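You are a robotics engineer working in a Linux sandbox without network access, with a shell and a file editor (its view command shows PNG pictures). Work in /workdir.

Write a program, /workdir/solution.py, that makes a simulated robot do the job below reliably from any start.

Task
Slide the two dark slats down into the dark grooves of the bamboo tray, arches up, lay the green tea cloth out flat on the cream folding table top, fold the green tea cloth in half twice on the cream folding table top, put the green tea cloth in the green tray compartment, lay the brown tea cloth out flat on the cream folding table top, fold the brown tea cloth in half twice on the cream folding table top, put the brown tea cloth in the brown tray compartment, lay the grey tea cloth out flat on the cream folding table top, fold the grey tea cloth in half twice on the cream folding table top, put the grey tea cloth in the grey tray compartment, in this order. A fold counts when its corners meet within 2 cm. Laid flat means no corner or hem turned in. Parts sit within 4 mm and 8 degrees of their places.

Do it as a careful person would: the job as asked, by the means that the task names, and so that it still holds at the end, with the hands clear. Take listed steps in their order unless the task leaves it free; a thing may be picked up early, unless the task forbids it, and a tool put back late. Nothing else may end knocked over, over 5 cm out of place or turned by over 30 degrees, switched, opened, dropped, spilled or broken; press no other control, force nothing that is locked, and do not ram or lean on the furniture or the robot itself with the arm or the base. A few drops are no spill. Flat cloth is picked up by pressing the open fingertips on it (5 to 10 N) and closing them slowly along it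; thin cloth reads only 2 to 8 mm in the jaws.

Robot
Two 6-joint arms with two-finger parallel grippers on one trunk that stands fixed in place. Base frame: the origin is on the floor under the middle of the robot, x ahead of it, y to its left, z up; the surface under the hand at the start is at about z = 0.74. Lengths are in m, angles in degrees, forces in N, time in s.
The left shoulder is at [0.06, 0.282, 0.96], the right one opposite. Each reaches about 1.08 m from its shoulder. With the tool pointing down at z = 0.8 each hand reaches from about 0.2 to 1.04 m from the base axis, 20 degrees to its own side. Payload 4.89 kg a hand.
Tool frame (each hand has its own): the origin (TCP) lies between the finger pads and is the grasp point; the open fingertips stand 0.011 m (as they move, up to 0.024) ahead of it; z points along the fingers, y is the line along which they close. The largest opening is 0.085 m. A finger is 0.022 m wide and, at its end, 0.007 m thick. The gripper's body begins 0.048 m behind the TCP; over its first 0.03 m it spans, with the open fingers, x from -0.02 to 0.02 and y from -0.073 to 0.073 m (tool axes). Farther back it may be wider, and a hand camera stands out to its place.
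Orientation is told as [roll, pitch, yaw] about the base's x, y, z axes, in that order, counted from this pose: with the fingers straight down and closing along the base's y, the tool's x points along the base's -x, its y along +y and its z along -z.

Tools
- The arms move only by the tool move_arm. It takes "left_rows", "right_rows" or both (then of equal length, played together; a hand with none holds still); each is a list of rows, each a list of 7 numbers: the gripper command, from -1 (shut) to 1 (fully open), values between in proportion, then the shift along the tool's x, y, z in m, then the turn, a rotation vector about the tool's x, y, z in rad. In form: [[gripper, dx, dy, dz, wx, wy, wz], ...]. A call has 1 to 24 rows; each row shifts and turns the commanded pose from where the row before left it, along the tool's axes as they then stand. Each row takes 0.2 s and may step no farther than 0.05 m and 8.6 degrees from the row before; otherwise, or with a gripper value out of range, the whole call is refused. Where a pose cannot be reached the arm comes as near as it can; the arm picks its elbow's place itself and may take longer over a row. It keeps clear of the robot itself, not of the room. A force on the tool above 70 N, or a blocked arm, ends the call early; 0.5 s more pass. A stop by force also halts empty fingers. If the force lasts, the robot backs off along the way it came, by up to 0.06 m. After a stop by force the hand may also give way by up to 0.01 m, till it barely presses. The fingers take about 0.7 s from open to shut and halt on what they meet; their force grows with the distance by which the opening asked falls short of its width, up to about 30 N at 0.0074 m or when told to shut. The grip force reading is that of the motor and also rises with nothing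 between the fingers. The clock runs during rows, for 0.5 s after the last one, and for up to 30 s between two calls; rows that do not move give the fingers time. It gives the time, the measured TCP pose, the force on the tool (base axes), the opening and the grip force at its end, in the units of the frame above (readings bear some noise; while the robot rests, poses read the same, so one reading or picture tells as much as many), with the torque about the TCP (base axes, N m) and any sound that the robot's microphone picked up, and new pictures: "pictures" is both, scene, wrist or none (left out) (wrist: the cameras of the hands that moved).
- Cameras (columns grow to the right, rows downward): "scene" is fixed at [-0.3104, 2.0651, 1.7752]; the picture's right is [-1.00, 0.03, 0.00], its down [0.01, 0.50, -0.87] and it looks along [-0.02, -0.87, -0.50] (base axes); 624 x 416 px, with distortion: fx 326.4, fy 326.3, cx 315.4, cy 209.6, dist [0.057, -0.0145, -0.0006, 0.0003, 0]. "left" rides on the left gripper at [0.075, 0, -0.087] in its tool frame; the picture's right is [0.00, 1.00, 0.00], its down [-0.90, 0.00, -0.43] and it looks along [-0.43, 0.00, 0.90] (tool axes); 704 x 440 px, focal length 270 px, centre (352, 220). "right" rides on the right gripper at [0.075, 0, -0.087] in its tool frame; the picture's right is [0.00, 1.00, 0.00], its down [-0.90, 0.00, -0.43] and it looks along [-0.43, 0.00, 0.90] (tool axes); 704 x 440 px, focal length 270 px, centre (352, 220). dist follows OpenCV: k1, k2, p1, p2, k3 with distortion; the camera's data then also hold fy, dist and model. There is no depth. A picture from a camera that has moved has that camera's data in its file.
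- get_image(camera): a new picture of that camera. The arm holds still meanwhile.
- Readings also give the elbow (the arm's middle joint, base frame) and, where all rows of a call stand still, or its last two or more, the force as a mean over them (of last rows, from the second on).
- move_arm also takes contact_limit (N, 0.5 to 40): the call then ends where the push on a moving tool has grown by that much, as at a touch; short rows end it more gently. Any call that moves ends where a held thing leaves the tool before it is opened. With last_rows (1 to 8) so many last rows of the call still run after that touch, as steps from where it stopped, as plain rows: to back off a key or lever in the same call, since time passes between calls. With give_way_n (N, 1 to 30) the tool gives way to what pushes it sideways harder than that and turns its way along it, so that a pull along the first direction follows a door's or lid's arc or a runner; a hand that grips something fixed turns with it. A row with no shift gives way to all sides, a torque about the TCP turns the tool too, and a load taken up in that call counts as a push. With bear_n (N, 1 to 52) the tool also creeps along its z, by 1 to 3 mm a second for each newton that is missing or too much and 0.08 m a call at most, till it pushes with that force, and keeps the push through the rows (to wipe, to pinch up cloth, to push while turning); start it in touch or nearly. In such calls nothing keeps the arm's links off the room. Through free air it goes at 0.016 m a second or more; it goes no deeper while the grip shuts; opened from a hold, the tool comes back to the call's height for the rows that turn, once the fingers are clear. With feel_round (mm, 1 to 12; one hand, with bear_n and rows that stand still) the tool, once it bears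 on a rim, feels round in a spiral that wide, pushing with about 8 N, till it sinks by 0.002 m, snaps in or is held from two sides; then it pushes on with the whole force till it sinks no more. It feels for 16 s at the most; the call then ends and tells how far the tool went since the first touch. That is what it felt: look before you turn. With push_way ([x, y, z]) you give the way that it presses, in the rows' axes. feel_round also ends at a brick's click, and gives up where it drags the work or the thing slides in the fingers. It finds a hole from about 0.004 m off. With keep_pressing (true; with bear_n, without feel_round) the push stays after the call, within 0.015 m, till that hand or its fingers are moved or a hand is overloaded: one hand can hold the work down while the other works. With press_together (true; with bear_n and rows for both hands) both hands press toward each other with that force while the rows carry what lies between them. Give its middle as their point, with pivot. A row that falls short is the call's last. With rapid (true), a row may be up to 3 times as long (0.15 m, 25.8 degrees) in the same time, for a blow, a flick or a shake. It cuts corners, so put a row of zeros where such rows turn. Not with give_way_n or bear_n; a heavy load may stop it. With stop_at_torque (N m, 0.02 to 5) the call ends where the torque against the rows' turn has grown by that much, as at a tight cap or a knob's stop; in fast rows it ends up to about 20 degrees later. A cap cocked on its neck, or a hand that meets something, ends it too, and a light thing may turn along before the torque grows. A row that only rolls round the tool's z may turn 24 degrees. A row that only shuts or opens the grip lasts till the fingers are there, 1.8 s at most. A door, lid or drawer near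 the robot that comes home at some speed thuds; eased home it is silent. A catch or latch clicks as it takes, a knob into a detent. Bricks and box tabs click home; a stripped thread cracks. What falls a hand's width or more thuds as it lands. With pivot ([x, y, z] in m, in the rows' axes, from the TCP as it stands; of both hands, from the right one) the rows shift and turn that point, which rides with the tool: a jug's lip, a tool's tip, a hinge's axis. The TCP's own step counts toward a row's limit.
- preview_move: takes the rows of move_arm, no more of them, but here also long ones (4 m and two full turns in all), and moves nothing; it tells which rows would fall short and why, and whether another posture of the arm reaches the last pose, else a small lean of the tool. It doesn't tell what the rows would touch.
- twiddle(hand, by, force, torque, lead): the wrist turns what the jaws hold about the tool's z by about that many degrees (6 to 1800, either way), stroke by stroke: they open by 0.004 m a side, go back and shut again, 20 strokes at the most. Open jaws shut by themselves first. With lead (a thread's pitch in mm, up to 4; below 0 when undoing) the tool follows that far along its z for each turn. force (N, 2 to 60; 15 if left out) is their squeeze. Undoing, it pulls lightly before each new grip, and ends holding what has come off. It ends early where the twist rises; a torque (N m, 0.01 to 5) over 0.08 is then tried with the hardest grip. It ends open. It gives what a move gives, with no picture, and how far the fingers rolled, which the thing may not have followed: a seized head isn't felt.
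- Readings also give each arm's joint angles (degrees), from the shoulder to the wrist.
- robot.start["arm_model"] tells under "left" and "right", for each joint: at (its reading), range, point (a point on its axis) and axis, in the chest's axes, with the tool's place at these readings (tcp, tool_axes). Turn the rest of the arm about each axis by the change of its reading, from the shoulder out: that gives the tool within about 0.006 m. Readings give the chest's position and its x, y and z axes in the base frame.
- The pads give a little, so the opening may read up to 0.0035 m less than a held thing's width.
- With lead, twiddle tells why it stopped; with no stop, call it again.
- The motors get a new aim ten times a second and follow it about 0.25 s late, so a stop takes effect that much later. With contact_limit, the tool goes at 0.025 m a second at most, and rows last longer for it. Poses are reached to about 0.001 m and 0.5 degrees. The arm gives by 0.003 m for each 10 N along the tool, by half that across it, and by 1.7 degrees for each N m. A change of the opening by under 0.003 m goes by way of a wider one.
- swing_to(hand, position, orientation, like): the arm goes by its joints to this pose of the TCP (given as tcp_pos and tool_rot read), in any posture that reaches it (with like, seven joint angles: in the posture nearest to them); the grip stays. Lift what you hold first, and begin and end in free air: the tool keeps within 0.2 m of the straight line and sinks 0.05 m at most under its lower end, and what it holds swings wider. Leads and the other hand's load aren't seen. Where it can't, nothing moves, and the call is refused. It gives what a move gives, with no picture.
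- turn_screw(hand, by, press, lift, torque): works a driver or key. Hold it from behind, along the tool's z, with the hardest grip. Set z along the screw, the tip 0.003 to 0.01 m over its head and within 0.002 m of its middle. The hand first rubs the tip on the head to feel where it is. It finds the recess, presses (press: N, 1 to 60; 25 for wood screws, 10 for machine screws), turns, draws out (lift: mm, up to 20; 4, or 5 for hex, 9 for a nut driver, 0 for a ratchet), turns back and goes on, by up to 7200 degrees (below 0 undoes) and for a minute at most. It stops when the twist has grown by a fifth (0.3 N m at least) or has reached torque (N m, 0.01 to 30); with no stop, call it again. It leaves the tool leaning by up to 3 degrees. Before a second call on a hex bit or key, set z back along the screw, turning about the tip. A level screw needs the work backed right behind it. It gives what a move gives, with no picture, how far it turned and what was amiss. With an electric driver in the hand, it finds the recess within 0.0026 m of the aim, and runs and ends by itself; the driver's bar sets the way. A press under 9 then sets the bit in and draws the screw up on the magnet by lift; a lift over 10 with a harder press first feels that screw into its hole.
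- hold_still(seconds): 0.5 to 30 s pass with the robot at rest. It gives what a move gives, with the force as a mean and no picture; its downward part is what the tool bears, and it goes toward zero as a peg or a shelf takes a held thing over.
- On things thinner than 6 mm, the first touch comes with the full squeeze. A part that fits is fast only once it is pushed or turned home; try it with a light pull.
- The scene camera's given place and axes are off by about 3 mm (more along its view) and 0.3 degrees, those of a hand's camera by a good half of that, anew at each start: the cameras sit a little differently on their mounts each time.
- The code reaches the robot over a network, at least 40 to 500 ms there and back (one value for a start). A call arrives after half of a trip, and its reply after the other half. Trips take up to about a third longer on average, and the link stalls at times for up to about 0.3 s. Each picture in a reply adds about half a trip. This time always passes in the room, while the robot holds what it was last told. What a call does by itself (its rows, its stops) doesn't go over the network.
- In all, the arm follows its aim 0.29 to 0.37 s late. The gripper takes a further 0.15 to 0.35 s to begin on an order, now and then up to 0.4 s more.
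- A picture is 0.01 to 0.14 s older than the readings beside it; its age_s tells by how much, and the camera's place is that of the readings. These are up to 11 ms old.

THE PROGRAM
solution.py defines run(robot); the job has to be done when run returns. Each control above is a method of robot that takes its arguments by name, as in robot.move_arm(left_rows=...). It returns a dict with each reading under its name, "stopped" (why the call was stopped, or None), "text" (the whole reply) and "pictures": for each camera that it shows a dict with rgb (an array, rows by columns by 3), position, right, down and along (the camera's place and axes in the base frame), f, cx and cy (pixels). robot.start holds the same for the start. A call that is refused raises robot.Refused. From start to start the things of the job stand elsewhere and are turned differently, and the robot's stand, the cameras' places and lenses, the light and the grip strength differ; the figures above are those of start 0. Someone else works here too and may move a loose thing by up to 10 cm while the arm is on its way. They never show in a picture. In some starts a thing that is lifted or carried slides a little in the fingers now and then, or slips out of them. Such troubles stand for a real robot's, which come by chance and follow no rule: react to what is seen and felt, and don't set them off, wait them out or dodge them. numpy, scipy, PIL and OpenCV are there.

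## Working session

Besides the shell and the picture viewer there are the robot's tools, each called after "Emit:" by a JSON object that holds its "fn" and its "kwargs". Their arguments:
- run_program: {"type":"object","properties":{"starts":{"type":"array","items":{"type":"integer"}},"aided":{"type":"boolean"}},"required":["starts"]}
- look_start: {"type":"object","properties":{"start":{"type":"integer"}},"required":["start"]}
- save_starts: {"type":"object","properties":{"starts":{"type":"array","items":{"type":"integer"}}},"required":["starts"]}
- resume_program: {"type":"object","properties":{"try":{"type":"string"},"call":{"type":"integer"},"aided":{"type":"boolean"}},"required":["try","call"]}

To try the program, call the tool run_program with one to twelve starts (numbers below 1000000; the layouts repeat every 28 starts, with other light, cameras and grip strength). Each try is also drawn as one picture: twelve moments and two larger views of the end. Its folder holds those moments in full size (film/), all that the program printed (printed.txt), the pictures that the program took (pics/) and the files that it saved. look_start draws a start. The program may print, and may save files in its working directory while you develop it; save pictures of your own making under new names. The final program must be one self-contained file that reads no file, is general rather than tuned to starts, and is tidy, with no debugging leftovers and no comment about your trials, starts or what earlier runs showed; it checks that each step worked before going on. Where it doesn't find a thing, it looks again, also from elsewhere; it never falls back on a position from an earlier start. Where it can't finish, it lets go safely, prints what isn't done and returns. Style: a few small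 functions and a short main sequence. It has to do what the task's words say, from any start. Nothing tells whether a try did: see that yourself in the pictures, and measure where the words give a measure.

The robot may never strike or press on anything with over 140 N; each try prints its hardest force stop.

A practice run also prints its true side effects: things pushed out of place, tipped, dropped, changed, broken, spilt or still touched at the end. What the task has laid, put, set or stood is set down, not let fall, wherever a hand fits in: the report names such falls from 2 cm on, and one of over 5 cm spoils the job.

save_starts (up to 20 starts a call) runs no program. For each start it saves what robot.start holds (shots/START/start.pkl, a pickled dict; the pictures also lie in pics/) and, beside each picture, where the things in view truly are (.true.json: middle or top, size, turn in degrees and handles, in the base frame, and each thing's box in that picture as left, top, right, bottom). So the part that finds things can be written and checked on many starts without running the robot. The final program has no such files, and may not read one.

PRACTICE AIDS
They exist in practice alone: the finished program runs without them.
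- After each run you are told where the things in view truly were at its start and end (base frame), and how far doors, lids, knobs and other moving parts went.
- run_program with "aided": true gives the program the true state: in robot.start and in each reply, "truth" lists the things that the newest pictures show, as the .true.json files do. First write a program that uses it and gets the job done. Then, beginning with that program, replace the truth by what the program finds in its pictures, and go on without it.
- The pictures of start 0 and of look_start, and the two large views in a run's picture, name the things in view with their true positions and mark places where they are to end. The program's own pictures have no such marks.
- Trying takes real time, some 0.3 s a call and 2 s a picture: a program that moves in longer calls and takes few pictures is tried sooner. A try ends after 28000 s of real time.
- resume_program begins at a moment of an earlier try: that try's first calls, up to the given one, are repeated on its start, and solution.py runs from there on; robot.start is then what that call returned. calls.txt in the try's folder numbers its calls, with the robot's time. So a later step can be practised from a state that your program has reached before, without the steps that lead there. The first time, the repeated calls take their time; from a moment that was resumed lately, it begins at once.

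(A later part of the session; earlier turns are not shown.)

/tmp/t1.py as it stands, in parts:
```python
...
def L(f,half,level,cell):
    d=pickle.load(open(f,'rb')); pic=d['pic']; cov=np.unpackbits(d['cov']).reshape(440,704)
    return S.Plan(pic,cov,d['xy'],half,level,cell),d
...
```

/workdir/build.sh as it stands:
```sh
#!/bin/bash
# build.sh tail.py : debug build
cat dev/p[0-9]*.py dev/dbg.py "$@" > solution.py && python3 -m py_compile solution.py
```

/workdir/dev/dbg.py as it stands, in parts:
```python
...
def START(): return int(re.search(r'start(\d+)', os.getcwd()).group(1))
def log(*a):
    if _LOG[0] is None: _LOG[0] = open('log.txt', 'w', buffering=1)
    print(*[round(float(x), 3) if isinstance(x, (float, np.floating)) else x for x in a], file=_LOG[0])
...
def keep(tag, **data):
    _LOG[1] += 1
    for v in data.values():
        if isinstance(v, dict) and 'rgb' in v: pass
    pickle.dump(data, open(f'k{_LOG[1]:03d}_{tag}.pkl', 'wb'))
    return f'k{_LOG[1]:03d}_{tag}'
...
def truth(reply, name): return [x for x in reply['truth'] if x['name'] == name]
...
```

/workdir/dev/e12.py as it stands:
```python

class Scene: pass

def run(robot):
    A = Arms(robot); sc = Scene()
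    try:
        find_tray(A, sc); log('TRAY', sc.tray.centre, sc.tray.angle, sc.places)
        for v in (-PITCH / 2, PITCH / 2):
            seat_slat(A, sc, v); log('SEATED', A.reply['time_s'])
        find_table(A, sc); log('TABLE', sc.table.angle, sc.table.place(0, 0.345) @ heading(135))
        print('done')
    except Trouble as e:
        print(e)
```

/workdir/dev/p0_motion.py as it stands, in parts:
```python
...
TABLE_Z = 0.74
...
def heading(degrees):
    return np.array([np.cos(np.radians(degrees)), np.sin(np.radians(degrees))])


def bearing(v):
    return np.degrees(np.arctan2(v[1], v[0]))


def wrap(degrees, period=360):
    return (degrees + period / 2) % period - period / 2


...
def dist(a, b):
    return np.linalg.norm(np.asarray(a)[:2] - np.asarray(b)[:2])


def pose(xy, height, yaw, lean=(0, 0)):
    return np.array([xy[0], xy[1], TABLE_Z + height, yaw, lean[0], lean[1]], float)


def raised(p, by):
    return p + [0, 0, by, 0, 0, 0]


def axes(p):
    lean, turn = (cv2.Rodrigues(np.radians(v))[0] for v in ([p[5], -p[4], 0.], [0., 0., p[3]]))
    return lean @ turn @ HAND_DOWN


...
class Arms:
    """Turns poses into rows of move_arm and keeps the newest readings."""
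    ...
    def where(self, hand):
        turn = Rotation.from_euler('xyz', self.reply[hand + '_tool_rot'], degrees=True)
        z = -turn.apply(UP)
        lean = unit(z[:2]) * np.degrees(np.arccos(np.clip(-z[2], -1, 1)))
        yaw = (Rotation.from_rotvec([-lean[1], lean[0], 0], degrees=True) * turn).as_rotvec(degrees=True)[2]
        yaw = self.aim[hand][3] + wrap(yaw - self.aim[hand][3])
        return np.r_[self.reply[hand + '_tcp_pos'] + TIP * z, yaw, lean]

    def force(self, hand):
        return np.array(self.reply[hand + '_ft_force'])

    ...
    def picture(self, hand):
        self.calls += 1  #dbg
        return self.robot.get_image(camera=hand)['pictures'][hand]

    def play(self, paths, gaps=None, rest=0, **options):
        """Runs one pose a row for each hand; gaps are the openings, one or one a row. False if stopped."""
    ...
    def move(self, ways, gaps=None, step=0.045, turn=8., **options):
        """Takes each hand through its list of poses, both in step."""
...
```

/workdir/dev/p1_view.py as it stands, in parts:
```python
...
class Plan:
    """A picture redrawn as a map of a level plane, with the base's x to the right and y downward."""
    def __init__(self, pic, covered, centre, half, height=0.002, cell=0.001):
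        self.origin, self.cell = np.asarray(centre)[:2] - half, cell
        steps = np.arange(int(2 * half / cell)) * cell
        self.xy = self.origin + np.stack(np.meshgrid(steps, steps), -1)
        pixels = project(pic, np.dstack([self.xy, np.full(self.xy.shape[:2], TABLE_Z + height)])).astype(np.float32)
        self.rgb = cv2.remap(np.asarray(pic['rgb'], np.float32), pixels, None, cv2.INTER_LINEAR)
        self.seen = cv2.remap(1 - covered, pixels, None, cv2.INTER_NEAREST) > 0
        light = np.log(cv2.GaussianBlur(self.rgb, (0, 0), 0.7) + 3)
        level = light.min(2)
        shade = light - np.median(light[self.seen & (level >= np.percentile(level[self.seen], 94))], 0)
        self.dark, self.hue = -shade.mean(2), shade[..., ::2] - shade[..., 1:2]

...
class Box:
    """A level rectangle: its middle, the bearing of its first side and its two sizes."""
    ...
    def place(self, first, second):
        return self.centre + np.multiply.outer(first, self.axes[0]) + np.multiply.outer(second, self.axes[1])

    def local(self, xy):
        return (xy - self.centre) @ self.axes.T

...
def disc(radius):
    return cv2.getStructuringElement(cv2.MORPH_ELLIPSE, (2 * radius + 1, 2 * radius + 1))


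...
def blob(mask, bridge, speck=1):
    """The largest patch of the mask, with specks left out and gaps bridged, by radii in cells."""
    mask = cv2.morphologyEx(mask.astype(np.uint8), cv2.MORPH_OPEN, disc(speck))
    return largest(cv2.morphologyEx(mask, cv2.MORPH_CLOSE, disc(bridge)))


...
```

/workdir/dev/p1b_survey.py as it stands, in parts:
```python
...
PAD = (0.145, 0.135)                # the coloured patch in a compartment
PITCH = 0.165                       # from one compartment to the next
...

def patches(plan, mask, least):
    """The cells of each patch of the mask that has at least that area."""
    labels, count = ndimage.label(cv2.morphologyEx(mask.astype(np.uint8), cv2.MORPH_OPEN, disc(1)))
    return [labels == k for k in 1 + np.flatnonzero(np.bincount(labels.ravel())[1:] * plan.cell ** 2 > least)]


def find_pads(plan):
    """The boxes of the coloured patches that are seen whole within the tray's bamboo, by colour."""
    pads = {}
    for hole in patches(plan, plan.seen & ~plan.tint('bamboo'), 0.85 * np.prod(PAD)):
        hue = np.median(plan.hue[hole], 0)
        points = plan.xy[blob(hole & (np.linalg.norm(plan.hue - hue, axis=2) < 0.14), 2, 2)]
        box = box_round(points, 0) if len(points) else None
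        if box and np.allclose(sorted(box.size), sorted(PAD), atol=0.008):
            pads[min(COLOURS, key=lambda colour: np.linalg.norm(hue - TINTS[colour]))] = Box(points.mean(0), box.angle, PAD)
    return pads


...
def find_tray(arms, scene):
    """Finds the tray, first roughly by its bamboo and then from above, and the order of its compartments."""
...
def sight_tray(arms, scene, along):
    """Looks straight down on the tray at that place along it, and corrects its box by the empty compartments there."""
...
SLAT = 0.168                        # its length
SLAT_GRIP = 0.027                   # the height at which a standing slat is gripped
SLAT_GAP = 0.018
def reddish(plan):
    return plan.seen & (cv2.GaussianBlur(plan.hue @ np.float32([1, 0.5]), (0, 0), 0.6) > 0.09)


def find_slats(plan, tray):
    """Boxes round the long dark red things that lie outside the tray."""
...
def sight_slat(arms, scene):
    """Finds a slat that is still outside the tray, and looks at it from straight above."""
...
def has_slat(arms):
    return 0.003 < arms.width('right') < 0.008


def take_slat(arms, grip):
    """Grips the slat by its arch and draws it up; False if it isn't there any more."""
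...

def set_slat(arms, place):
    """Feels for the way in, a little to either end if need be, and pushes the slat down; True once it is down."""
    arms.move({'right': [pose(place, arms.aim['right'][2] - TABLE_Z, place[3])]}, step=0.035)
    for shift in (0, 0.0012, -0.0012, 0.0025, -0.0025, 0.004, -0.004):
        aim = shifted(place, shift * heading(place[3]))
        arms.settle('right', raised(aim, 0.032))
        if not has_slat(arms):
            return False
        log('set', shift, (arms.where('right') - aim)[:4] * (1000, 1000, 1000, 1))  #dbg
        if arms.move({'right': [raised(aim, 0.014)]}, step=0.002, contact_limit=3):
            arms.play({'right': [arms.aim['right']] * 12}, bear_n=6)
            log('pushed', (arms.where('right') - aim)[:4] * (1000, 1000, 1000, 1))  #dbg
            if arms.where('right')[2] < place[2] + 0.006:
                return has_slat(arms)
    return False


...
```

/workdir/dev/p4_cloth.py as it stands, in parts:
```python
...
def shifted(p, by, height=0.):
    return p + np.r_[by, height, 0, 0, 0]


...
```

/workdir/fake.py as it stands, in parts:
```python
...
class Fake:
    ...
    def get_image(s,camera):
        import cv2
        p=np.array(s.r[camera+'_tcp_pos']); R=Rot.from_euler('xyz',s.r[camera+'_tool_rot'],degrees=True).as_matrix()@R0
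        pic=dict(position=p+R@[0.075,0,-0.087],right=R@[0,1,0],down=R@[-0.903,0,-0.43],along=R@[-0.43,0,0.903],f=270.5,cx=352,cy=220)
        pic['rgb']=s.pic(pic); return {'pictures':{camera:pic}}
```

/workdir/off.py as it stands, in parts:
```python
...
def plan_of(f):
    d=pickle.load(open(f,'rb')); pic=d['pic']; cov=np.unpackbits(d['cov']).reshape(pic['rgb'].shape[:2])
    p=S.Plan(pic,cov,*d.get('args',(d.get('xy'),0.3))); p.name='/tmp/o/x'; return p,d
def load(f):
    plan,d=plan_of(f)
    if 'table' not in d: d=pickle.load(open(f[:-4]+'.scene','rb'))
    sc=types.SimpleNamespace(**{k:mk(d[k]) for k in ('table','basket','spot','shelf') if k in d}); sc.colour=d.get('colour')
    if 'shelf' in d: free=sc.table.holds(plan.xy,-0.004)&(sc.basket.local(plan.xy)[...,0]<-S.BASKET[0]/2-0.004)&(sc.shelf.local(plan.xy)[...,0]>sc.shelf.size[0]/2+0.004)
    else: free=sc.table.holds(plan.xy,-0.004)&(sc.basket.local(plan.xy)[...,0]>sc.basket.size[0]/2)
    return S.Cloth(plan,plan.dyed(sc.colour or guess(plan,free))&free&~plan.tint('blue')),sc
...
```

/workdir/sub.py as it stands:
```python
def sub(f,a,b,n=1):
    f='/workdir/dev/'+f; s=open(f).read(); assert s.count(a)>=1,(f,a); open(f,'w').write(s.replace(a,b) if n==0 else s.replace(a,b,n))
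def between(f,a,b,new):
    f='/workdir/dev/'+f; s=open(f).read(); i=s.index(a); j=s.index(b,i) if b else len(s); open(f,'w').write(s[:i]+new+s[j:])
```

View /workdir/v/a.jpg

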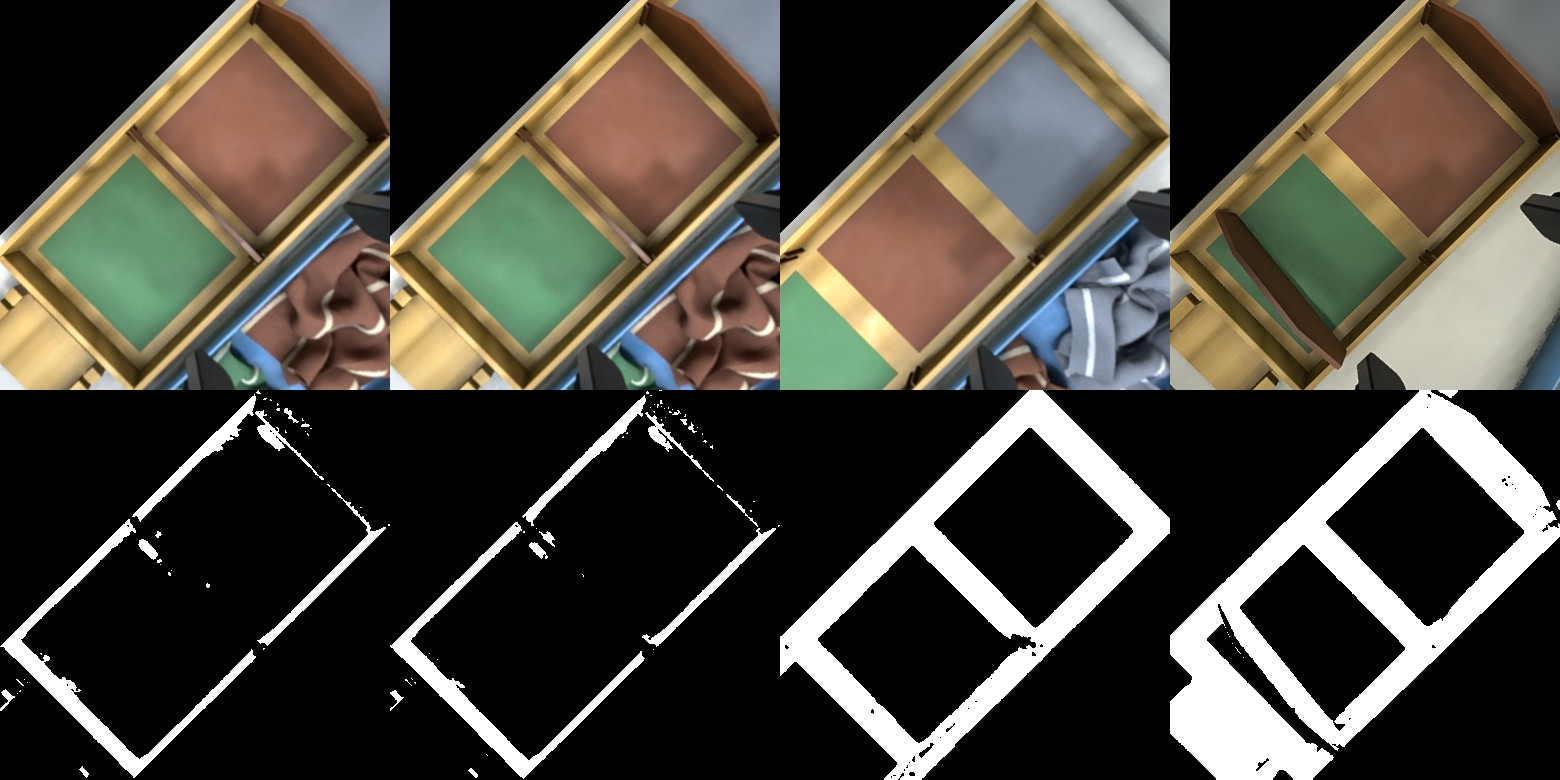

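```bash
cd /workdir; python3 - <<'E'
import sys; sys.path.insert(0,'/workdir')
from sub import *
between('p1_view.py',"        light = np.log(cv2.GaussianBlur","        self.dark","""        free = np.asarray(pic['rgb'])[covered == 0][::7]
        white = np.median(free[free.min(1) >= np.percentile(free.min(1), 90)], 0)
        shade = np.log((cv2.GaussianBlur(self.rgb, (0, 0), 0.7) + 3) / np.float32(white + 3))
""")
sub('p1b_survey.py',"def patches(plan, mask, least):","def patches(plan, mask, least, speck=1):")
sub('p1b_survey.py',"cv2.MORPH_OPEN, disc(1)))\n    return [labels","cv2.MORPH_OPEN, disc(speck)))\n    return [labels")
sub('p1b_survey.py',"0.85 * np.prod(PAD)):","0.85 * np.prod(PAD), 5):")
E
./build.sh dev/e12.py; cat > /tmp/t5.py <<'E'
import sys,re,collections; sys.path.insert(0,'/workdir')
from off import *
C=collections.Counter()
for R in sorted(glob.glob('/workdir/runs/016_start*')):
    o=[]
    for f in sorted(glob.glob(R+'/k*_right.pkl')):
        a=pickle.load(open(f,'rb'))['args']
        if a[2]!=S.FLOOR: continue
        p,d=plan_of(f); pads=S.find_pads(p); o.append(f'{f[-14:-10]}:{len(pads)}')
    print(R[-3:],*o)
E
python3 - < /tmp/t5.py; python3 - < /tmp/t1.py | cut -c1-170
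```

```text
114 k001:3 k002:2 k005:2 k006:2 k009:2 k012:2
116 k001:3 k002:2 k005:2 k006:2 k009:2
119 k001:3 k002:2 k005:2 k006:2 k009:1 k010:2 k011:1 k012:1 k013:2 k014:1
120 k001:3 k002:2 k005:2 k006:2 k009:2
122 k001:3 k002:2 k005:2 k006:2 k009:2
124 k001:3 k002:2 k005:2
125 k001:3 k002:2 k005:2
127 k001:3 k002:2 k005:2 k006:2 k009:2 k010:3 k011:2 k012:2 k013:3 k014:2
129 k001:3 k002:2 k005:2 k006:2 k009:2
130 k001:3 k002:2 k005:2 k006:2 k009:2
132 k001:3 k002:2 k005:2 k008:2 k011:2 k014:2 k015:2 k018:2
133 k001:3 k002:2 k005:2 k008:2 k011:2 k014:2 k019:2Traceback (most recent call last):
  File "<stdin>", line 9, in <module>
  File "/workdir/solution.py", line 388, in tray_angle
    return bearing((a - b) * np.sign(np.linalg.norm(b) - np.linalg.norm(a))) - 90
                    ~~^~~
TypeError: unsupported operand type(s) for -: 'Box' and 'Box'
```

```bash
cd /workdir; cat > /tmp/t6.py <<'E'
exec(open('/tmp/t1.py').read().split('for st in')[0])
import re
E=[]
for st in [0,1,3,5,6,9,11,14,16,19,24,27]:
    R=f'/workdir/runs/015_start{st}/'
    LL=open(R+'log.txt').read().split('\n'); gi=[i for i,l in enumerate(LL) if l.startswith('grasp')]
    for n,(g,s,h) in enumerate((('k004','k005','k006'),('k010','k011','k012'))):
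        p,d=L(R+g+'_groove.pkl',0.2,0.007,0.001); pads=S.find_pads(p); t=S.truth(d,'bamboo tray')[0]; tray=S.Box(t['centre'],45+S.wrap(t['yaw']-45,90),S.TRAY)
        tc=lambda c:np.array(S.truth(d,c+' tray compartment')[0]['top'][:2])
        near=sorted(pads,key=lambda c:S.dist(pads[c].centre,d['xy']))[:2]
        eg=tray.axes@(np.mean([pads[c].centre-tc(c) for c in near],0))
        p,d=L(R+s+'_slat.pkl',0.15,0.025,0.0005); b=min(S.find_slats(p,tray),key=lambda b:S.dist(b.centre,d['xy'])); es=tray.axes@(b.centre-d['xy'])
        m=LL[gi[n]-1].split(); grasp=np.array([float(m[5]),float(m[6])]); true_u=tray.axes[0]@(d['xy']-grasp)
        pic=pickle.load(open(R+h+'_held.pkl','rb'))['pic']
        y=np.array(pic['right']); z=-0.43*0+0.903*np.array(pic['along'])-0.43*np.array(pic['down']); x=np.cross(y,z)
        tip=pic['position']-0.075*x+0.111*z; hand=S.Box(tip,S.bearing(-x),(0,0))
        cov=np.zeros((440,704),np.uint8); cov[235:]=1
        plan=S.Plan(pic,cov,hand.place(-0.065,0),0.05,tip[2]-0.74+0.008,0.0002); loc=hand.local(plan.xy)
        c=S.blob(S.reddish(plan)&(abs(loc[...,1])<0.009)&(loc[...,0]<-0.04),3,3); u,v=loc[c].T
        ou,ov=u.min()+0.084,v.mean()
        E.append([(ou-true_u-eg[0])*1000,(ov-eg[1])*1000,(es[0]-eg[0])*1000,eg[1]*1000])
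        print(st,np.round([ou*1000,true_u*1000,ov*1000],1),np.round(E[-1],1))
print(np.mean(E,0),np.std(E,0))
E
python3 - < /tmp/t6.py
```

```text
0 [ 0.8 -0.  -0.9] [ 1.4 -0.6 -0.9 -0.3]
0 [ 0.3 -0.7 -0.9] [ 2.1 -0.7 -0.2 -0.3]
1 [ 2.   0.  -0.7] [ 1.8  1.3 -0.3 -2. ]
1 [ 1.7  0.  -0.8] [ 1.5  1.5 -0.1 -2.3]
3 [3.6 0.7 0.8] [ 0.6  1.5 -0.4 -0.7]
3 [2.2 0.  0.8] [-0.3  1.5 -1.1 -0.7]
5 [2.  0.  1.8] [ 0.1 -0.3 -0.6  2.1]
5 [1.5 0.  1.6] [-0.4 -0.1 -0.7  1.7]
6 [ 2.3  0.  -0.2] [ 2.2 -0.2 -0.4 -0. ]
6 [ 3.   0.7 -0.2] [ 2.1 -0.5 -0.4  0.3]
9 [-4.4 -3.5 -1.2] [ 2.   0.7 -0.  -1.9]
9 [ 0.   2.1 -1.4] [ 0.5  0.5 -0.9 -1.9]
11 [ 2.6  0.  -2. ] [ 0.7 -0.4 -0.3 -1.7]
11 [ 2.6  0.  -2. ] [ 0.8 -0.8 -0.6 -1.2]
14 [ 0.3  0.7 -0.6] [-1.8  0.1 -1.1 -0.7]
14 [-0.2 -0.7 -0.6] [-0.5  0.1  0.1 -0.7]
16 [-3.8 -4.2 -0.2] [ 0.1 -0.4 -0.9  0.1]
16 [ 0.6 -0.7 -0.2] [ 1.2 -0.1  0.1 -0.1]
19 [-1.8 -2.8 -0.3] [ 0.6  0.4 -0.5 -0.7]
19 [-1.1 -2.1 -0.3] [ 0.8  0.8 -0.3 -1.1]
24 [ 2.6  0.  -0.6] [ 2.5  0.3 -0.1 -0.9]
24 [ 0.3 -1.4 -0.8] [ 1.5 -0.2 -0.  -0.6]
27 [ 0.2  0.7 -0.6] [ 1.5 -0.7 -0.4  0.1]
27 [-1.5 -0.7 -0.6] [ 1.2 -0.6  0.1 -0. ]
[ 0.923  0.13  -0.419 -0.55 ] [1.007 0.728 0.366 1.033]
```

```bash
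cd /workdir; python3 - <<'E'
import sys; sys.path.insert(0,'/workdir')
from sub import *
sub('p1b_survey.py','def set_slat(','''def slat_in_hand(arms):
    """Where the camera sees the middle of the held slat, along and across the hand; None if it doesn't."""
    here, pic = arms.where('right'), arms.picture('right')
    hand = Box(here, here[3], (0, 0))
    covered = np.zeros(pic['rgb'].shape[:2], np.uint8)
    covered[235:] = 1
    plan = Plan(pic, covered, hand.place(-0.065, 0), 0.05, here[2] - TABLE_Z + 0.008, 0.0002)
    keep('held', pic=pic)  #dbg
    local = hand.local(plan.xy)
    points = local[blob(reddish(plan) & (np.abs(local[..., 1]) < 0.009) & (local[..., 0] < -0.04), 3, 3)]
    return np.array([points[:, 0].min() + SLAT / 2 - 0.0007, points[:, 1].mean()]) if len(points) > 1000 else None


def set_slat(''')
E
cat > dev/e13.py <<'E'

class Scene: pass

def run(robot):
    A = Arms(robot); sc = Scene(); rng = np.random.default_rng(START())
    find_tray(A, sc)
    along = -PITCH / 2
    sight_tray(A, sc, along); slat = sight_slat(A, sc)
    grip = pose(slat.centre, SLAT_GRIP, slat.angle)
    take_slat(A, grip); off = slat_in_hand(A); log('inhand', off * 1000)
    t = sc.tray
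    place = pose(t.place(0, along - off[1]), 0.032, t.angle)
    A.move({'right': [raised(place, 0.045)]}, step=0.035)
    for k in range(9):
        d = rng.uniform(-2, 2, 2) * 0.001 * (k > 0); var = (k + START()) % 3
        aim = shifted(place, d @ t.axes)
        A.move({'right': [raised(aim, 0.033)]}, step=0.03, rest=1); A.aim['right'] = A.where('right')
        A.move({'right': [raised(aim, 0.031)]}, step=0.03, rest=1); A.aim['right'] = A.where('right')
        t0 = A.reply['time_s']; e = t.axes @ (A.where('right') - place)[:2] * 1000
        r = robot.get_image(camera='right'); s = min(truth(r, 'dark slat'), key=lambda s: dist(s['centre'], aim)); tr = truth(r, 'bamboo tray')[0]
        te = t.axes @ (np.array(s['centre'][:2]) - tr['centre'][:2]) - (0, along)
        ok = A.move({'right': [raised(aim, 0.012)]}, step=0.002, contact_limit=10 if var == 0 else 3)
        h1 = A.where('right')[2] - TABLE_Z
        if not ok and var == 1:
            A.play({'right': [shifted(A.aim['right'], 0.0018 * min(1, (j + 1) / 8) * heading(50 * j)) for j in range(16)]}, bear_n=4)
        if not ok and var == 2:
            A.play({'right': [A.aim['right']]}, bear_n=8, feel_round=3); log('TEXT', A.reply['text'][:400].replace('\n', ' '))
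        h2 = A.where('right')[2] - TABLE_Z
        if h2 < 0.048: A.play({'right': [A.aim['right']] * 10}, bear_n=8)
        r = robot.get_image(camera='right'); s = min(truth(r, 'dark slat'), key=lambda s: dist(s['centre'], aim))
        log('CYCLE', var, 'e', e.round(1), 'true', (te * 1000).round(1), ok, 'h', h1, h2, A.where('right')[2] - TABLE_Z, 'foot', s['foot_top_z'][0], 'tilt', s['tilt'], 'dt', A.reply['time_s'] - t0, 'F', A.force('right'))
        if k < 8: A.move({'right': [pose(A.aim['right'], 0.066, t.angle)]}, step=0.008)
        if not has_slat(A): log('LOST'); return
    A.grip(['right'], SLAT_GAP); A.move({'right': [raised(A.aim['right'], 0.05)]})
E
./build.sh dev/e13.py
```

```text
(no output)
```

Emit:
{"fn": "run_program", "kwargs": {"starts": [124,125,132,133,114,119,141,150], "aided": true}}

```text
start 124: the program ran to its end; ended at 141 s after 86 calls; force stops 0; side effects: none; picture: runs/017_start124/film.png
truly, at the start (base frame, m): bamboo tray middle [0.615, -0.194, 0.756], turned -135.0 degrees; dark slat middle [0.383, 0.038, 0.765], turned -135.0 degrees; dark slat middle [0.412, 0.01, 0.765], turned -135.0 degrees; green tea cloth middle [0.692, 0.138, 0.758]; cream folding table top top [0.957, 0.188, 0.74], turned -135.0 degrees; green tray compartment top [0.499, -0.077, 0.747], turned -135.0 degrees; brown tea cloth middle [0.815, 0.015, 0.758]; brown tray compartment top [0.615, -0.194, 0.747], turned -135.0 degrees; grey tea cloth middle [0.939, -0.101, 0.761]; grey tray compartment top [0.732, -0.31, 0.747], turned -135.0 degrees
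truly, at the end (base frame, m): bamboo tray middle [0.619, -0.192, 0.756], turned -134.0 degrees; dark slat middle [0.383, 0.038, 0.765], turned -135.0 degrees; dark slat middle [0.673, -0.251, 0.781], turned -135.0 degrees; green tea cloth middle [0.692, 0.138, 0.758]; cream folding table top top [0.957, 0.188, 0.74], turned -135.0 degrees; green tray compartment top [0.501, -0.077, 0.747], turned -134.0 degrees; brown tea cloth middle [0.815, 0.015, 0.758]; brown tray compartment top [0.619, -0.192, 0.747], turned -134.0 degrees; grey tea cloth middle [0.939, -0.101, 0.761]; grey tray compartment top [0.737, -0.308, 0.747], turned -134.0 degrees; narrow basket middle [0.813, 0.021, 0.757], turned -134.0 degrees

start 125: the program ran to its end; ended at 141 s after 89 calls; force stops 0; side effects: none; picture: runs/017_start125/film.png
truly, at the start (base frame, m): bamboo tray middle [0.644, -0.241, 0.756], turned -136.0 degrees; dark slat middle [0.419, 0.003, 0.765], turned -135.0 degrees; dark slat middle [0.447, -0.025, 0.765], turned -135.0 degrees; green tea cloth middle [0.78, 0.086, 0.758]; cream folding table top top [0.992, 0.152, 0.74], turned -135.0 degrees; green tray compartment top [0.528, -0.124, 0.747], turned -136.0 degrees; brown tea cloth middle [0.886, -0.053, 0.758]; brown tray compartment top [0.644, -0.241, 0.747], turned -136.0 degrees; grey tea cloth middle [0.993, -0.184, 0.761]; grey tray compartment top [0.759, -0.359, 0.747], turned -136.0 degrees
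truly, at the end (base frame, m): bamboo tray middle [0.644, -0.242, 0.756], turned -135.0 degrees; dark slat middle [0.419, 0.003, 0.765], turned -135.0 degrees; dark slat middle [0.703, -0.301, 0.768], turned -135.0 degrees; green tea cloth middle [0.78, 0.086, 0.758]; cream folding table top top [0.992, 0.152, 0.74], turned -135.0 degrees; green tray compartment top [0.528, -0.125, 0.747], turned -135.0 degrees; brown tea cloth middle [0.886, -0.053, 0.758]; brown tray compartment top [0.644, -0.242, 0.747], turned -135.0 degrees; grey tea cloth middle [0.993, -0.184, 0.761]; grey tray compartment top [0.76, -0.36, 0.747], turned -135.0 degrees; narrow basket middle [0.885, -0.047, 0.757], turned -142.0 degrees

start 132: the program ran to its end; ended at 125 s after 83 calls; force stops 0; side effects: none; picture: runs/017_start132/film.png
truly, at the start (base frame, m): bamboo tray middle [0.564, -0.157, 0.756], turned -134.0 degrees; dark slat middle [0.348, 0.074, 0.765], turned -135.0 degrees; dark slat middle [0.376, 0.045, 0.765], turned -135.0 degrees; green tea cloth middle [0.595, 0.225, 0.758]; cream folding table top top [0.922, 0.223, 0.74], turned -135.0 degrees; green tray compartment top [0.445, -0.043, 0.747], turned -134.0 degrees; brown tea cloth middle [0.699, 0.085, 0.758]; brown tray compartment top [0.564, -0.157, 0.747], turned -134.0 degrees; grey tea cloth middle [0.804, -0.048, 0.761]; grey tray compartment top [0.684, -0.271, 0.747], turned -134.0 degrees; narrow basket middle [0.698, 0.091, 0.757], turned -143.0 degrees
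truly, at the end (base frame, m): bamboo tray middle [0.567, -0.156, 0.756], turned -134.0 degrees; dark slat middle [0.348, 0.074, 0.765], turned -135.0 degrees; dark slat middle [0.625, -0.214, 0.78], turned -134.0 degrees; green tea cloth middle [0.595, 0.225, 0.758]; cream folding table top top [0.922, 0.223, 0.74], turned -135.0 degrees; green tray compartment top [0.448, -0.042, 0.747], turned -134.0 degrees; brown tea cloth middle [0.699, 0.085, 0.758]; brown tray compartment top [0.567, -0.156, 0.747], turned -134.0 degrees; grey tea cloth middle [0.804, -0.048, 0.761]; grey tray compartment top [0.687, -0.27, 0.747], turned -134.0 degrees; narrow basket middle [0.698, 0.091, 0.757], turned -143.0 degrees

start 133: the program ran to its end; ended at 39 s after 27 calls; force stops 0; side effects: none; picture: runs/017_start133/film.png
truly, at the start (base frame, m): bamboo tray middle [0.591, -0.176, 0.756], turned -135.0 degrees; dark slat middle [0.348, 0.074, 0.765], turned -135.0 degrees; dark slat middle [0.392, 0.016, 0.761], turned -139.0 degrees; green tea cloth middle [0.629, 0.249, 0.758]; cream folding table top top [0.922, 0.223, 0.74], turned -135.0 degrees; green tray compartment top [0.474, -0.06, 0.747], turned -135.0 degrees; brown tea cloth middle [0.728, 0.105, 0.758]; brown tray compartment top [0.591, -0.176, 0.747], turned -135.0 degrees; grey tea cloth middle [0.827, -0.031, 0.761]; grey tray compartment top [0.708, -0.292, 0.747], turned -135.0 degrees; narrow basket middle [0.727, 0.111, 0.757], turned -145.0 degrees
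truly, at the end (base frame, m): bamboo tray middle [0.591, -0.176, 0.756], turned -135.0 degrees; dark slat middle [0.348, 0.074, 0.765], turned -135.0 degrees; dark slat middle [0.57, -0.157, 0.768], turned -137.0 degrees; green tea cloth middle [0.629, 0.249, 0.758]; cream folding table top top [0.922, 0.223, 0.74], turned -135.0 degrees; green tray compartment top [0.474, -0.06, 0.747], turned -135.0 degrees; brown tea cloth middle [0.728, 0.105, 0.758]; brown tray compartment top [0.591, -0.176, 0.747], turned -135.0 degrees; grey tea cloth middle [0.827, -0.031, 0.761]; grey tray compartment top [0.708, -0.292, 0.747], turned -135.0 degrees; narrow basket middle [0.727, 0.111, 0.757], turned -145.0 degrees

start 114: the program ran to its end; ended at 124 s after 85 calls; force stops 0; side effects: none; picture: runs/017_start114/film.png
truly, at the start (base frame, m): bamboo tray middle [0.608, -0.208, 0.756], turned -135.0 degrees; dark slat middle [0.383, 0.038, 0.765], turned -135.0 degrees; dark slat middle [0.412, 0.01, 0.765], turned -135.0 degrees; green tea cloth middle [0.646, 0.032, 0.758]; cream folding table top top [0.957, 0.188, 0.74], turned -135.0 degrees; green tray compartment top [0.491, -0.092, 0.747], turned -135.0 degrees; brown tea cloth middle [0.784, -0.073, 0.758]; brown tray compartment top [0.608, -0.208, 0.747], turned -135.0 degrees; grey tea cloth middle [0.922, -0.172, 0.761]; grey tray compartment top [0.725, -0.325, 0.747], turned -135.0 degrees; narrow basket middle [0.781, -0.068, 0.757], turned -127.0 degrees
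truly, at the end (base frame, m): bamboo tray middle [0.611, -0.209, 0.756], turned -134.0 degrees; dark slat middle [0.383, 0.038, 0.765], turned -135.0 degrees; dark slat middle [0.668, -0.269, 0.78], turned -135.0 degrees; green tea cloth middle [0.646, 0.032, 0.758]; cream folding table top top [0.957, 0.188, 0.74], turned -135.0 degrees; green tray compartment top [0.493, -0.093, 0.747], turned -134.0 degrees; brown tea cloth middle [0.784, -0.073, 0.758]; brown tray compartment top [0.611, -0.209, 0.747], turned -134.0 degrees; grey tea cloth middle [0.922, -0.172, 0.761]; grey tray compartment top [0.729, -0.324, 0.747], turned -134.0 degrees; narrow basket middle [0.781, -0.068, 0.757], turned -127.0 degrees

start 119: the program ran to its end; ended at 155 s after 85 calls; force stops 0; side effects: none; picture: runs/017_start119/film.png
truly, at the start (base frame, m): bamboo tray middle [0.634, -0.222, 0.756], turned -134.0 degrees; dark slat middle [0.419, 0.003, 0.765], turned -135.0 degrees; dark slat middle [0.455, -0.018, 0.765], turned -135.0 degrees; green tea cloth middle [0.781, 0.092, 0.758]; cream folding table top top [0.992, 0.152, 0.74], turned -135.0 degrees; green tray compartment top [0.516, -0.106, 0.747], turned -134.0 degrees; brown tea cloth middle [0.864, -0.061, 0.758]; brown tray compartment top [0.634, -0.222, 0.747], turned -134.0 degrees; grey tea cloth middle [0.95, -0.207, 0.761]; grey tray compartment top [0.752, -0.338, 0.747], turned -134.0 degrees; narrow basket middle [0.864, -0.055, 0.757], turned -151.0 degrees
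truly, at the end (base frame, m): bamboo tray middle [0.638, -0.221, 0.756], turned -134.0 degrees; dark slat middle [0.419, 0.003, 0.765], turned -135.0 degrees; dark slat middle [0.693, -0.28, 0.781], turned -135.0 degrees; green tea cloth middle [0.781, 0.092, 0.758]; cream folding table top top [0.992, 0.152, 0.74], turned -135.0 degrees; green tray compartment top [0.52, -0.106, 0.747], turned -134.0 degrees; brown tea cloth middle [0.864, -0.061, 0.758]; brown tray compartment top [0.638, -0.221, 0.747], turned -134.0 degrees; grey tea cloth middle [0.95, -0.207, 0.761]; grey tray compartment top [0.757, -0.336, 0.747], turned -134.0 degrees; narrow basket middle [0.864, -0.055, 0.757], turned -151.0 degrees

start 141: the program ran to its end; ended at 135 s after 86 calls; force stops 0; side effects: none; picture: runs/017_start141/film.png
truly, at the start (base frame, m): bamboo tray middle [0.577, -0.172, 0.756], turned -134.0 degrees; dark slat middle [0.336, 0.093, 0.761], turned -137.0 degrees; dark slat middle [0.376, 0.045, 0.765], turned -135.0 degrees; green tea cloth middle [0.625, 0.111, 0.758]; cream folding table top top [0.922, 0.223, 0.74], turned -135.0 degrees; green tray compartment top [0.458, -0.057, 0.747], turned -134.0 degrees; brown tea cloth middle [0.766, 0.008, 0.758]; brown tray compartment top [0.577, -0.172, 0.747], turned -134.0 degrees; grey tea cloth middle [0.905, -0.088, 0.761]; grey tray compartment top [0.695, -0.287, 0.747], turned -134.0 degrees; narrow basket middle [0.763, 0.013, 0.757], turned -126.0 degrees
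truly, at the end (base frame, m): bamboo tray middle [0.577, -0.174, 0.756], turned -134.0 degrees; dark slat middle [0.336, 0.093, 0.761], turned -137.0 degrees; dark slat middle [0.638, -0.231, 0.768], turned -134.0 degrees; green tea cloth middle [0.625, 0.111, 0.758]; cream folding table top top [0.922, 0.223, 0.74], turned -135.0 degrees; green tray compartment top [0.458, -0.06, 0.747], turned -134.0 degrees; brown tea cloth middle [0.766, 0.008, 0.758]; brown tray compartment top [0.577, -0.174, 0.747], turned -134.0 degrees; grey tea cloth middle [0.905, -0.088, 0.761]; grey tray compartment top [0.697, -0.288, 0.747], turned -134.0 degrees; narrow basket middle [0.763, 0.013, 0.757], turned -126.0 degrees

start 150: the program ran to its end; ended at 134 s after 88 calls; force stops 0; side effects: none; picture: runs/017_start150/film.png
truly, at the start (base frame, m): bamboo tray middle [0.633, -0.227, 0.756], turned -136.0 degrees; dark slat middle [0.419, 0.003, 0.765], turned -135.0 degrees; dark slat middle [0.447, -0.025, 0.765], turned -135.0 degrees; green tea cloth middle [0.675, 0.103, 0.758]; cream folding table top top [0.992, 0.152, 0.74], turned -135.0 degrees; green tray compartment top [0.518, -0.109, 0.747], turned -136.0 degrees; brown tea cloth middle [0.821, 0.008, 0.758]; brown tray compartment top [0.633, -0.227, 0.747], turned -136.0 degrees; grey tea cloth middle [0.965, -0.08, 0.761]; grey tray compartment top [0.748, -0.345, 0.747], turned -136.0 degrees; narrow basket middle [0.818, 0.013, 0.757], turned -123.0 degrees
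truly, at the end (base frame, m): bamboo tray middle [0.632, -0.228, 0.756], turned -136.0 degrees; dark slat middle [0.419, 0.003, 0.765], turned -135.0 degrees; dark slat middle [0.692, -0.283, 0.781], turned -136.0 degrees; green tea cloth middle [0.675, 0.103, 0.758]; cream folding table top top [0.992, 0.152, 0.74], turned -135.0 degrees; green tray compartment top [0.518, -0.109, 0.747], turned -136.0 degrees; brown tea cloth middle [0.821, 0.008, 0.758]; brown tray compartment top [0.632, -0.228, 0.747], turned -136.0 degrees; grey tea cloth middle [0.965, -0.08, 0.761]; grey tray compartment top [0.746, -0.347, 0.747], turned -136.0 degrees; narrow basket middle [0.818, 0.013, 0.757], turned -123.0 degrees
```

```bash
cd /workdir; for s in 124 125 132 133 114 119 141 150; do echo == $s; grep -E '^(CYCLE|LOST|inhand)' runs/017_start$s/log.txt | cut -c7-150; done; grep -h TEXT runs/017_start*/log.txt | cut -c1-260 | head -8
```

```text
== 124
 [ 0.334 -2.075]
1 e [0.3 0.4] true [1.5 0.5] False h 0.052 0.035 0.029 foot 0.747 tilt 0 dt 10.0 F [-2.  -1.   7.4]
2 e [1.3 1.4] true [0.  1.9] False h 0.054 0.041 0.041 foot 0.747 tilt 9 dt 10.1 F [-1.8  0.6  9.4]
0 e [0.6 2.2] true [-0.7  2.6] False h 0.052 0.052 0.052 foot 0.77 tilt 1 dt 3.0 F [ 0.4 -0.7  0.5]
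1 e [-0.7  0.9] true [-4.2  1.9] False h 0.051 0.049 0.049 foot 0.764 tilt 3 dt 7.0 F [-1.4  0.3  2.9]
2 e [-0.2 -0.9] true [-3.5  1.2] False h 0.049 0.04 0.039 foot 0.747 tilt 9 dt 9.5 F [-1.9 -0.5  8.4]
0 e [-1.3 -1.7] true [-4.9 -0.2] True h 0.043 0.043 0.039 foot 0.747 tilt 9 dt 6.4 F [1.7 0.6 6.8]
1 e [ 2.4 -0.4] true [-0.7  1.2] True h 0.044 0.044 0.039 foot 0.747 tilt 9 dt 6.3 F [-0.1  0.5  6.9]
2 e [ 1.2 -0.3] true [-2.1  1.2] True h 0.044 0.044 0.039 foot 0.747 tilt 9 dt 6.2 F [1.5 0.3 7. ]
0 e [1.2 1.2] true [-2.1  2.6] True h 0.044 0.044 0.04 foot 0.747 tilt 9 dt 6.3 F [-2.  -0.6  7.4]
== 125
 [-0.08   2.629]
2 e [ 1.2 -0. ] true [0.8 0.5] False h 0.051 0.028 0.028 foot 0.747 tilt 0 dt 9.5 F [-2.5 -0.1  8.6]
0 e [-0.1 -1.3] true [-0.6 -0.9] True h 0.045 0.045 0.028 foot 0.747 tilt 0 dt 5.9 F [-1.8 -0.1  8.9]
1 e [-2.3 -0.1] true [-2.7  1.2] False h 0.052 0.04 0.028 foot 0.747 tilt 0 dt 9.5 F [-3.8 -0.9  9.8]
2 e [1.1 0.7] true [1.5 1.2] False h 0.052 0.027 0.027 foot 0.747 tilt 0 dt 9.6 F [-2.  -0.4  8.8]
0 e [ 0.2 -1.7] true [-0.6 -2.4] True h 0.046 0.046 0.027 foot 0.747 tilt 0 dt 5.9 F [-0.9  1.7  6.7]
1 e [-1.3  0.9] true [-1.3  2.6] False h 0.052 0.045 0.027 foot 0.747 tilt 0 dt 9.4 F [-1.6 -0.2  6.6]
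2 e [-0.8  0.8] true [-1.3 -0.2] False h 0.051 0.038 0.032 foot 0.747 tilt 4 dt 9.6 F [ 0.3 -0.8  3.9]
0 e [-0.9 -2.1] true [ 0.9 -3.8] False h 0.051 0.051 0.051 foot 0.772 tilt 0 dt 3.1 F [ 0.7 -0.5  1. ]
1 e [-0.6 -2.8] true [ 0.9 -3.8] False h 0.051 0.045 0.026 foot 0.747 tilt 0 dt 9.7 F [-1.5 -1.9  6.9]
== 132
 [-0.509  1.612]
0 e [ 0.4 -0. ] true [ 0.2 -0.3] True h 0.047 0.047 0.029 foot 0.747 tilt 1 dt 5.8 F [0.1 1.5 5.4]
1 e [0.3 1.4] true [-0.5  1.9] True h 0.045 0.045 0.028 foot 0.747 tilt 0 dt 5.7 F [1.3 0.1 8.6]
2 e [ 1.1 -0.2] true [ 0.9 -1. ] True h 0.044 0.044 0.028 foot 0.747 tilt 0 dt 5.8 F [0.5 1.9 7.3]
0 e [0.3 0.7] true [ 0.2 -0.3] True h 0.043 0.043 0.028 foot 0.747 tilt 0 dt 5.8 F [ 0.  -0.2  7.6]
1 e [ 1.4 -1.4] true [ 0.1 -3.1] False h 0.052 0.038 0.028 foot 0.747 tilt 0 dt 9.5 F [-0.7  0.   7.1]
2 e [2.9 1.7] true [0.2 2.6] False h 0.053 0.04 0.04 foot 0.747 tilt 9 dt 9.8 F [-1.2  2.1  7. ]
0 e [-1.7  2.7] true [-4.7  3.4] True h 0.046 0.046 0.041 foot 0.751 tilt 7 dt 5.8 F [0.1 1.8 4.6]
1 e [ 0.4 -0.7] true [-2.6 -0.2] True h 0.045 0.045 0.039 foot 0.747 tilt 9 dt 5.8 F [0.2 0.8 7.3]
2 e [ 1.2 -1.1] true [-1.9  0.5] True h 0.044 0.044 0.039 foot 0.747 tilt 9 dt 5.8 F [ 1.6 -0.1  7.2]
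== 133
 [1.183 4.079]
1 e [-0.3  0.1] true [ -1.3 110.8] True h 0.043 0.043 0.013 foot 0.747 tilt 0 dt 5.8 F [ 0.4 -0.1  0. ]

== 114
 [-1.225 -0.685]
0 e [0.7 0.8] true [-0.2  0.5] True h 0.043 0.043 0.031 foot 0.747 tilt 0 dt 5.6 F [-1.3 -0.3  7.2]
1 e [-0.6  1.8] true [-1.6  1.9] True h 0.045 0.045 0.031 foot 0.747 tilt 0 dt 5.6 F [-1.8 -0.7  6.4]
2 e [ 0.9 -0.1] true [-0.2  0.5] True h 0.045 0.045 0.031 foot 0.747 tilt 0 dt 5.6 F [-0.5 -0.1  7.1]
0 e [-0.4  0.3] true [-0.2  0.5] True h 0.044 0.044 0.031 foot 0.747 tilt 0 dt 5.7 F [-1.3 -0.1  6.5]
1 e [ 1.2 -1.1] true [ 1.2 -0.9] False h 0.052 0.032 0.031 foot 0.747 tilt 0 dt 9.1 F [-3.  -1.3  7.8]
2 e [-2.  -1.2] true [-4.4  0.5] False h 0.056 0.042 0.042 foot 0.747 tilt 9 dt 8.6 F [0.4 1.3 9. ]
0 e [ 0.7 -1.6] true [-1.6  0.5] True h 0.044 0.044 0.032 foot 0.747 tilt 1 dt 5.6 F [-1.4 -1.2  5.8]
1 e [-1.4  2.4] true [-3.   4.7] False h 0.057 0.052 0.052 foot 0.765 tilt 3 dt 5.8 F [-1.2 -0.5  2.8]
2 e [ 1.2 -1.6] true [-3.   0.5] False h 0.052 0.042 0.041 foot 0.747 tilt 9 dt 8.5 F [-2.1  0.3  9.5]
== 119
 [0.764 0.601]
2 e [ 1.2 -1. ] true [ 2.9 -0.3] False h 0.054 0.029 0.029 foot 0.747 tilt 0 dt 11.3 F [-1.7  0.3  6.9]
0 e [ 2.  -2.1] true [ 2.2 -1. ] True h 0.045 0.045 0.029 foot 0.747 tilt 0 dt 6.5 F [1.3 0.5 5.6]
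1 e [ 0.5 -1.7] true [ 0.8 -0.9] False h 0.051 0.035 0.029 foot 0.747 tilt 0 dt 10.2 F [-1.1 -0.5  7. ]
2 e [-0.4 -2.3] true [-2.8 -0.2] False h 0.052 0.027 0.027 foot 0.747 tilt 0 dt 13.8 F [-2.3  0.1  8.2]
0 e [0.1 1.5] true [-0.6  4.7] False h 0.051 0.051 0.051 foot 0.772 tilt 0 dt 3.4 F [ 0.6 -1.   0.6]
1 e [-1.3  1.4] true [-2.7  4. ] False h 0.051 0.048 0.048 foot 0.766 tilt 2 dt 7.3 F [-1.  -1.5  2.8]
2 e [-1.2  1.3] true [-2.7  4. ] False h 0.048 0.039 0.038 foot 0.747 tilt 9 dt 10.3 F [-1.2 -0.4  7.6]
0 e [ 0.5 -0.9] true [-2.   1.9] True h 0.044 0.044 0.038 foot 0.747 tilt 9 dt 6.4 F [-0.9  0.6  5.9]
1 e [-1.8 -0.9] true [-3.5  1.9] True h 0.044 0.044 0.038 foot 0.747 tilt 9 dt 6.5 F [1.6 1.2 7.7]
== 141
 [ 1.042 -0.639]
0 e [-0.9  0.6] true [-0.   0.5] True h 0.044 0.044 0.03 foot 0.747 tilt 0 dt 5.8 F [-1.1 -0.2  6.9]
1 e [-1.6 -1.2] true [-0.8 -1.6] False h 0.054 0.043 0.03 foot 0.747 tilt 0 dt 9.1 F [-1.8 -0.8  6.9]
2 e [0.4 0.3] true [2.9 3.2] False h 0.054 0.029 0.029 foot 0.747 tilt 0 dt 11.5 F [-0.6 -0.4  7.6]
0 e [-0.7 -0.8] true [-0.7  1.2] True h 0.044 0.044 0.029 foot 0.747 tilt 0 dt 5.8 F [0.  0.2 8.7]
1 e [0.  1.8] true [0.  3.3] False h 0.054 0.047 0.029 foot 0.747 tilt 0 dt 9.1 F [-1.7 -0.1  8.4]
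2 e [ 1.  -1.3] true [ 0.6 -1.7] False h 0.051 0.028 0.028 foot 0.747 tilt 0 dt 9.4 F [-1.7 -0.4  6.8]
0 e [-1.7  1.2] true [-2.8  1.9] True h 0.046 0.046 0.039 foot 0.747 tilt 8 dt 5.8 F [2.4 0.5 4.1]
1 e [ 0.9 -1.3] true [ 2.1 -1.7] True h 0.043 0.043 0.032 foot 0.747 tilt 4 dt 6.0 F [-2.7  0.4  3.7]
2 e [-1.3 -1.5] true [ 0.7 -0.3] True h 0.044 0.044 0.027 foot 0.747 tilt 0 dt 5.8 F [-1.1 -0.9  2.8]
== 150
 [1.184 0.063]
0 e [0.3 0.6] true [1.9 1.2] True h 0.047 0.047 0.037 foot 0.748 tilt 5 dt 5.8 F [ 0.  -0.4  1.1]
1 e [ 1.5 -0.8] true [ 1.9 -1.6] False h 0.046 0.043 0.041 foot 0.747 tilt 9 dt 9.8 F [-0.4 -2.4  7.3]
2 e [0.8 0.4] true [2.6 1.9] True h 0.044 0.044 0.041 foot 0.747 tilt 9 dt 5.7 F [-2.2 -1.3  9.2]
0 e [ 0.9 -2. ] true [ 2.6 -0.9] True h 0.046 0.046 0.046 foot 0.747 tilt 9 dt 6.0 F [-3.  -0.5  9.5]
1 e [-0.3 -0.3] true [1.2 0.5] False h 0.045 0.044 0.041 foot 0.747 tilt 6 dt 10.0 F [-0.7  0.5  5.2]
2 e [0.8 0.4] true [0.5 1.2] False h 0.048 0.032 0.032 foot 0.747 tilt 0 dt 9.8 F [-3.  -0.4  9.6]
0 e [1.7 0.9] true [1.2 1.9] True h 0.046 0.046 0.044 foot 0.747 tilt 9 dt 5.7 F [-1.2 -2.   7.8]
1 e [-1.1  0.8] true [0.5 1.2] False h 0.046 0.044 0.044 foot 0.747 tilt 9 dt 10.0 F [-2.2 -1.   7.2]
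2 e [-0.8  0.5] true [1.9 1.2] True h 0.045 0.045 0.044 foot 0.747 tilt 9 dt 5.7 F [-2.1 -1.   8.3]
TEXT time_s: 86.9 left_tcp_pos: [0.5981, 0.3584, 1.0642] left_tool_rot: [0.0, -0.2, -60.1] left_ft_force: [-1.0, 0.2, 0.6] left_mean force: [0.07, -0.09, 0.04] left_ft_torque: [-0.03, 0.01, -0.01] left_width: 0.0852 left_finger_force: 0.1 left_joint angles: [-
TEXT time_s: 118.2 left_tcp_pos: [0.5981, 0.3583, 1.0642] left_tool_rot: [0.0, -0.2, -60.1] left_ft_force: [0.0, 0.2, -0.7] left_mean force: [-0.07, -0.25, 0.16] left_ft_torque: [0.02, -0.01, 0.04] left_width: 0.0852 left_finger_force: 0.1 left_joint angles: [
TEXT time_s: 42.7 left_tcp_pos: [0.6005, 0.3582, 1.065] left_tool_rot: [-0.1, 0.2, -59.8] left_ft_force: [0.2, 0.3, -1.2] left_mean force: [-0.02, -0.06, -0.05] left_ft_torque: [0.02, -0.01, 0.02] left_width: 0.0853 left_finger_force: 0.1 left_joint angles: [-
TEXT time_s: 89.2 left_tcp_pos: [0.6005, 0.3582, 1.065] left_tool_rot: [-0.1, 0.2, -59.8] left_ft_force: [0.0, -0.7, -0.6] left_mean force: [-0.03, 0.07, -0.04] left_ft_torque: [0.01, -0.02, 0.01] left_width: 0.0853 left_finger_force: 0.0 left_joint angles: [-
TEXT time_s: 125.2 left_tcp_pos: [0.6005, 0.3581, 1.065] left_tool_rot: [-0.1, 0.2, -59.8] left_ft_force: [-0.7, 0.0, -0.4] left_mean force: [0.0, 0.02, -0.02] left_ft_torque: [-0.01, -0.01, 0.01] left_width: 0.0853 left_finger_force: 0.1 left_joint angles: [-
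TEXT time_s: 56.5 left_tcp_pos: [0.6005, 0.3593, 1.0631] left_tool_rot: [0.1, 0.1, -59.9] left_ft_force: [0.1, -1.2, 0.0] left_mean force: [-0.09, 0.02, 0.06] left_ft_torque: [-0.01, 0.02, -0.03] left_width: 0.0853 left_finger_force: 0.2 left_joint angles: [-7
TEXT time_s: 89.8 left_tcp_pos: [0.6006, 0.3593, 1.0631] left_tool_rot: [0.1, 0.1, -59.9] left_ft_force: [0.1, 0.5, 0.6] left_mean force: [-0.08, -0.03, 0.07] left_ft_torque: [-0.01, 0.0, -0.05] left_width: 0.0853 left_finger_force: 0.1 left_joint angles: [-7.
TEXT time_s: 36.1 left_tcp_pos: [0.5972, 0.3618, 1.0628] left_tool_rot: [-0.1, 0.2, -60.0] left_ft_force: [1.0, 0.0, -1.7] left_mean force: [0.08, 0.05, 0.05] left_ft_torque: [0.01, 0.0, 0.02] left_width: 0.0852 left_finger_force: 0.1 left_joint angles: [-8.1,
```

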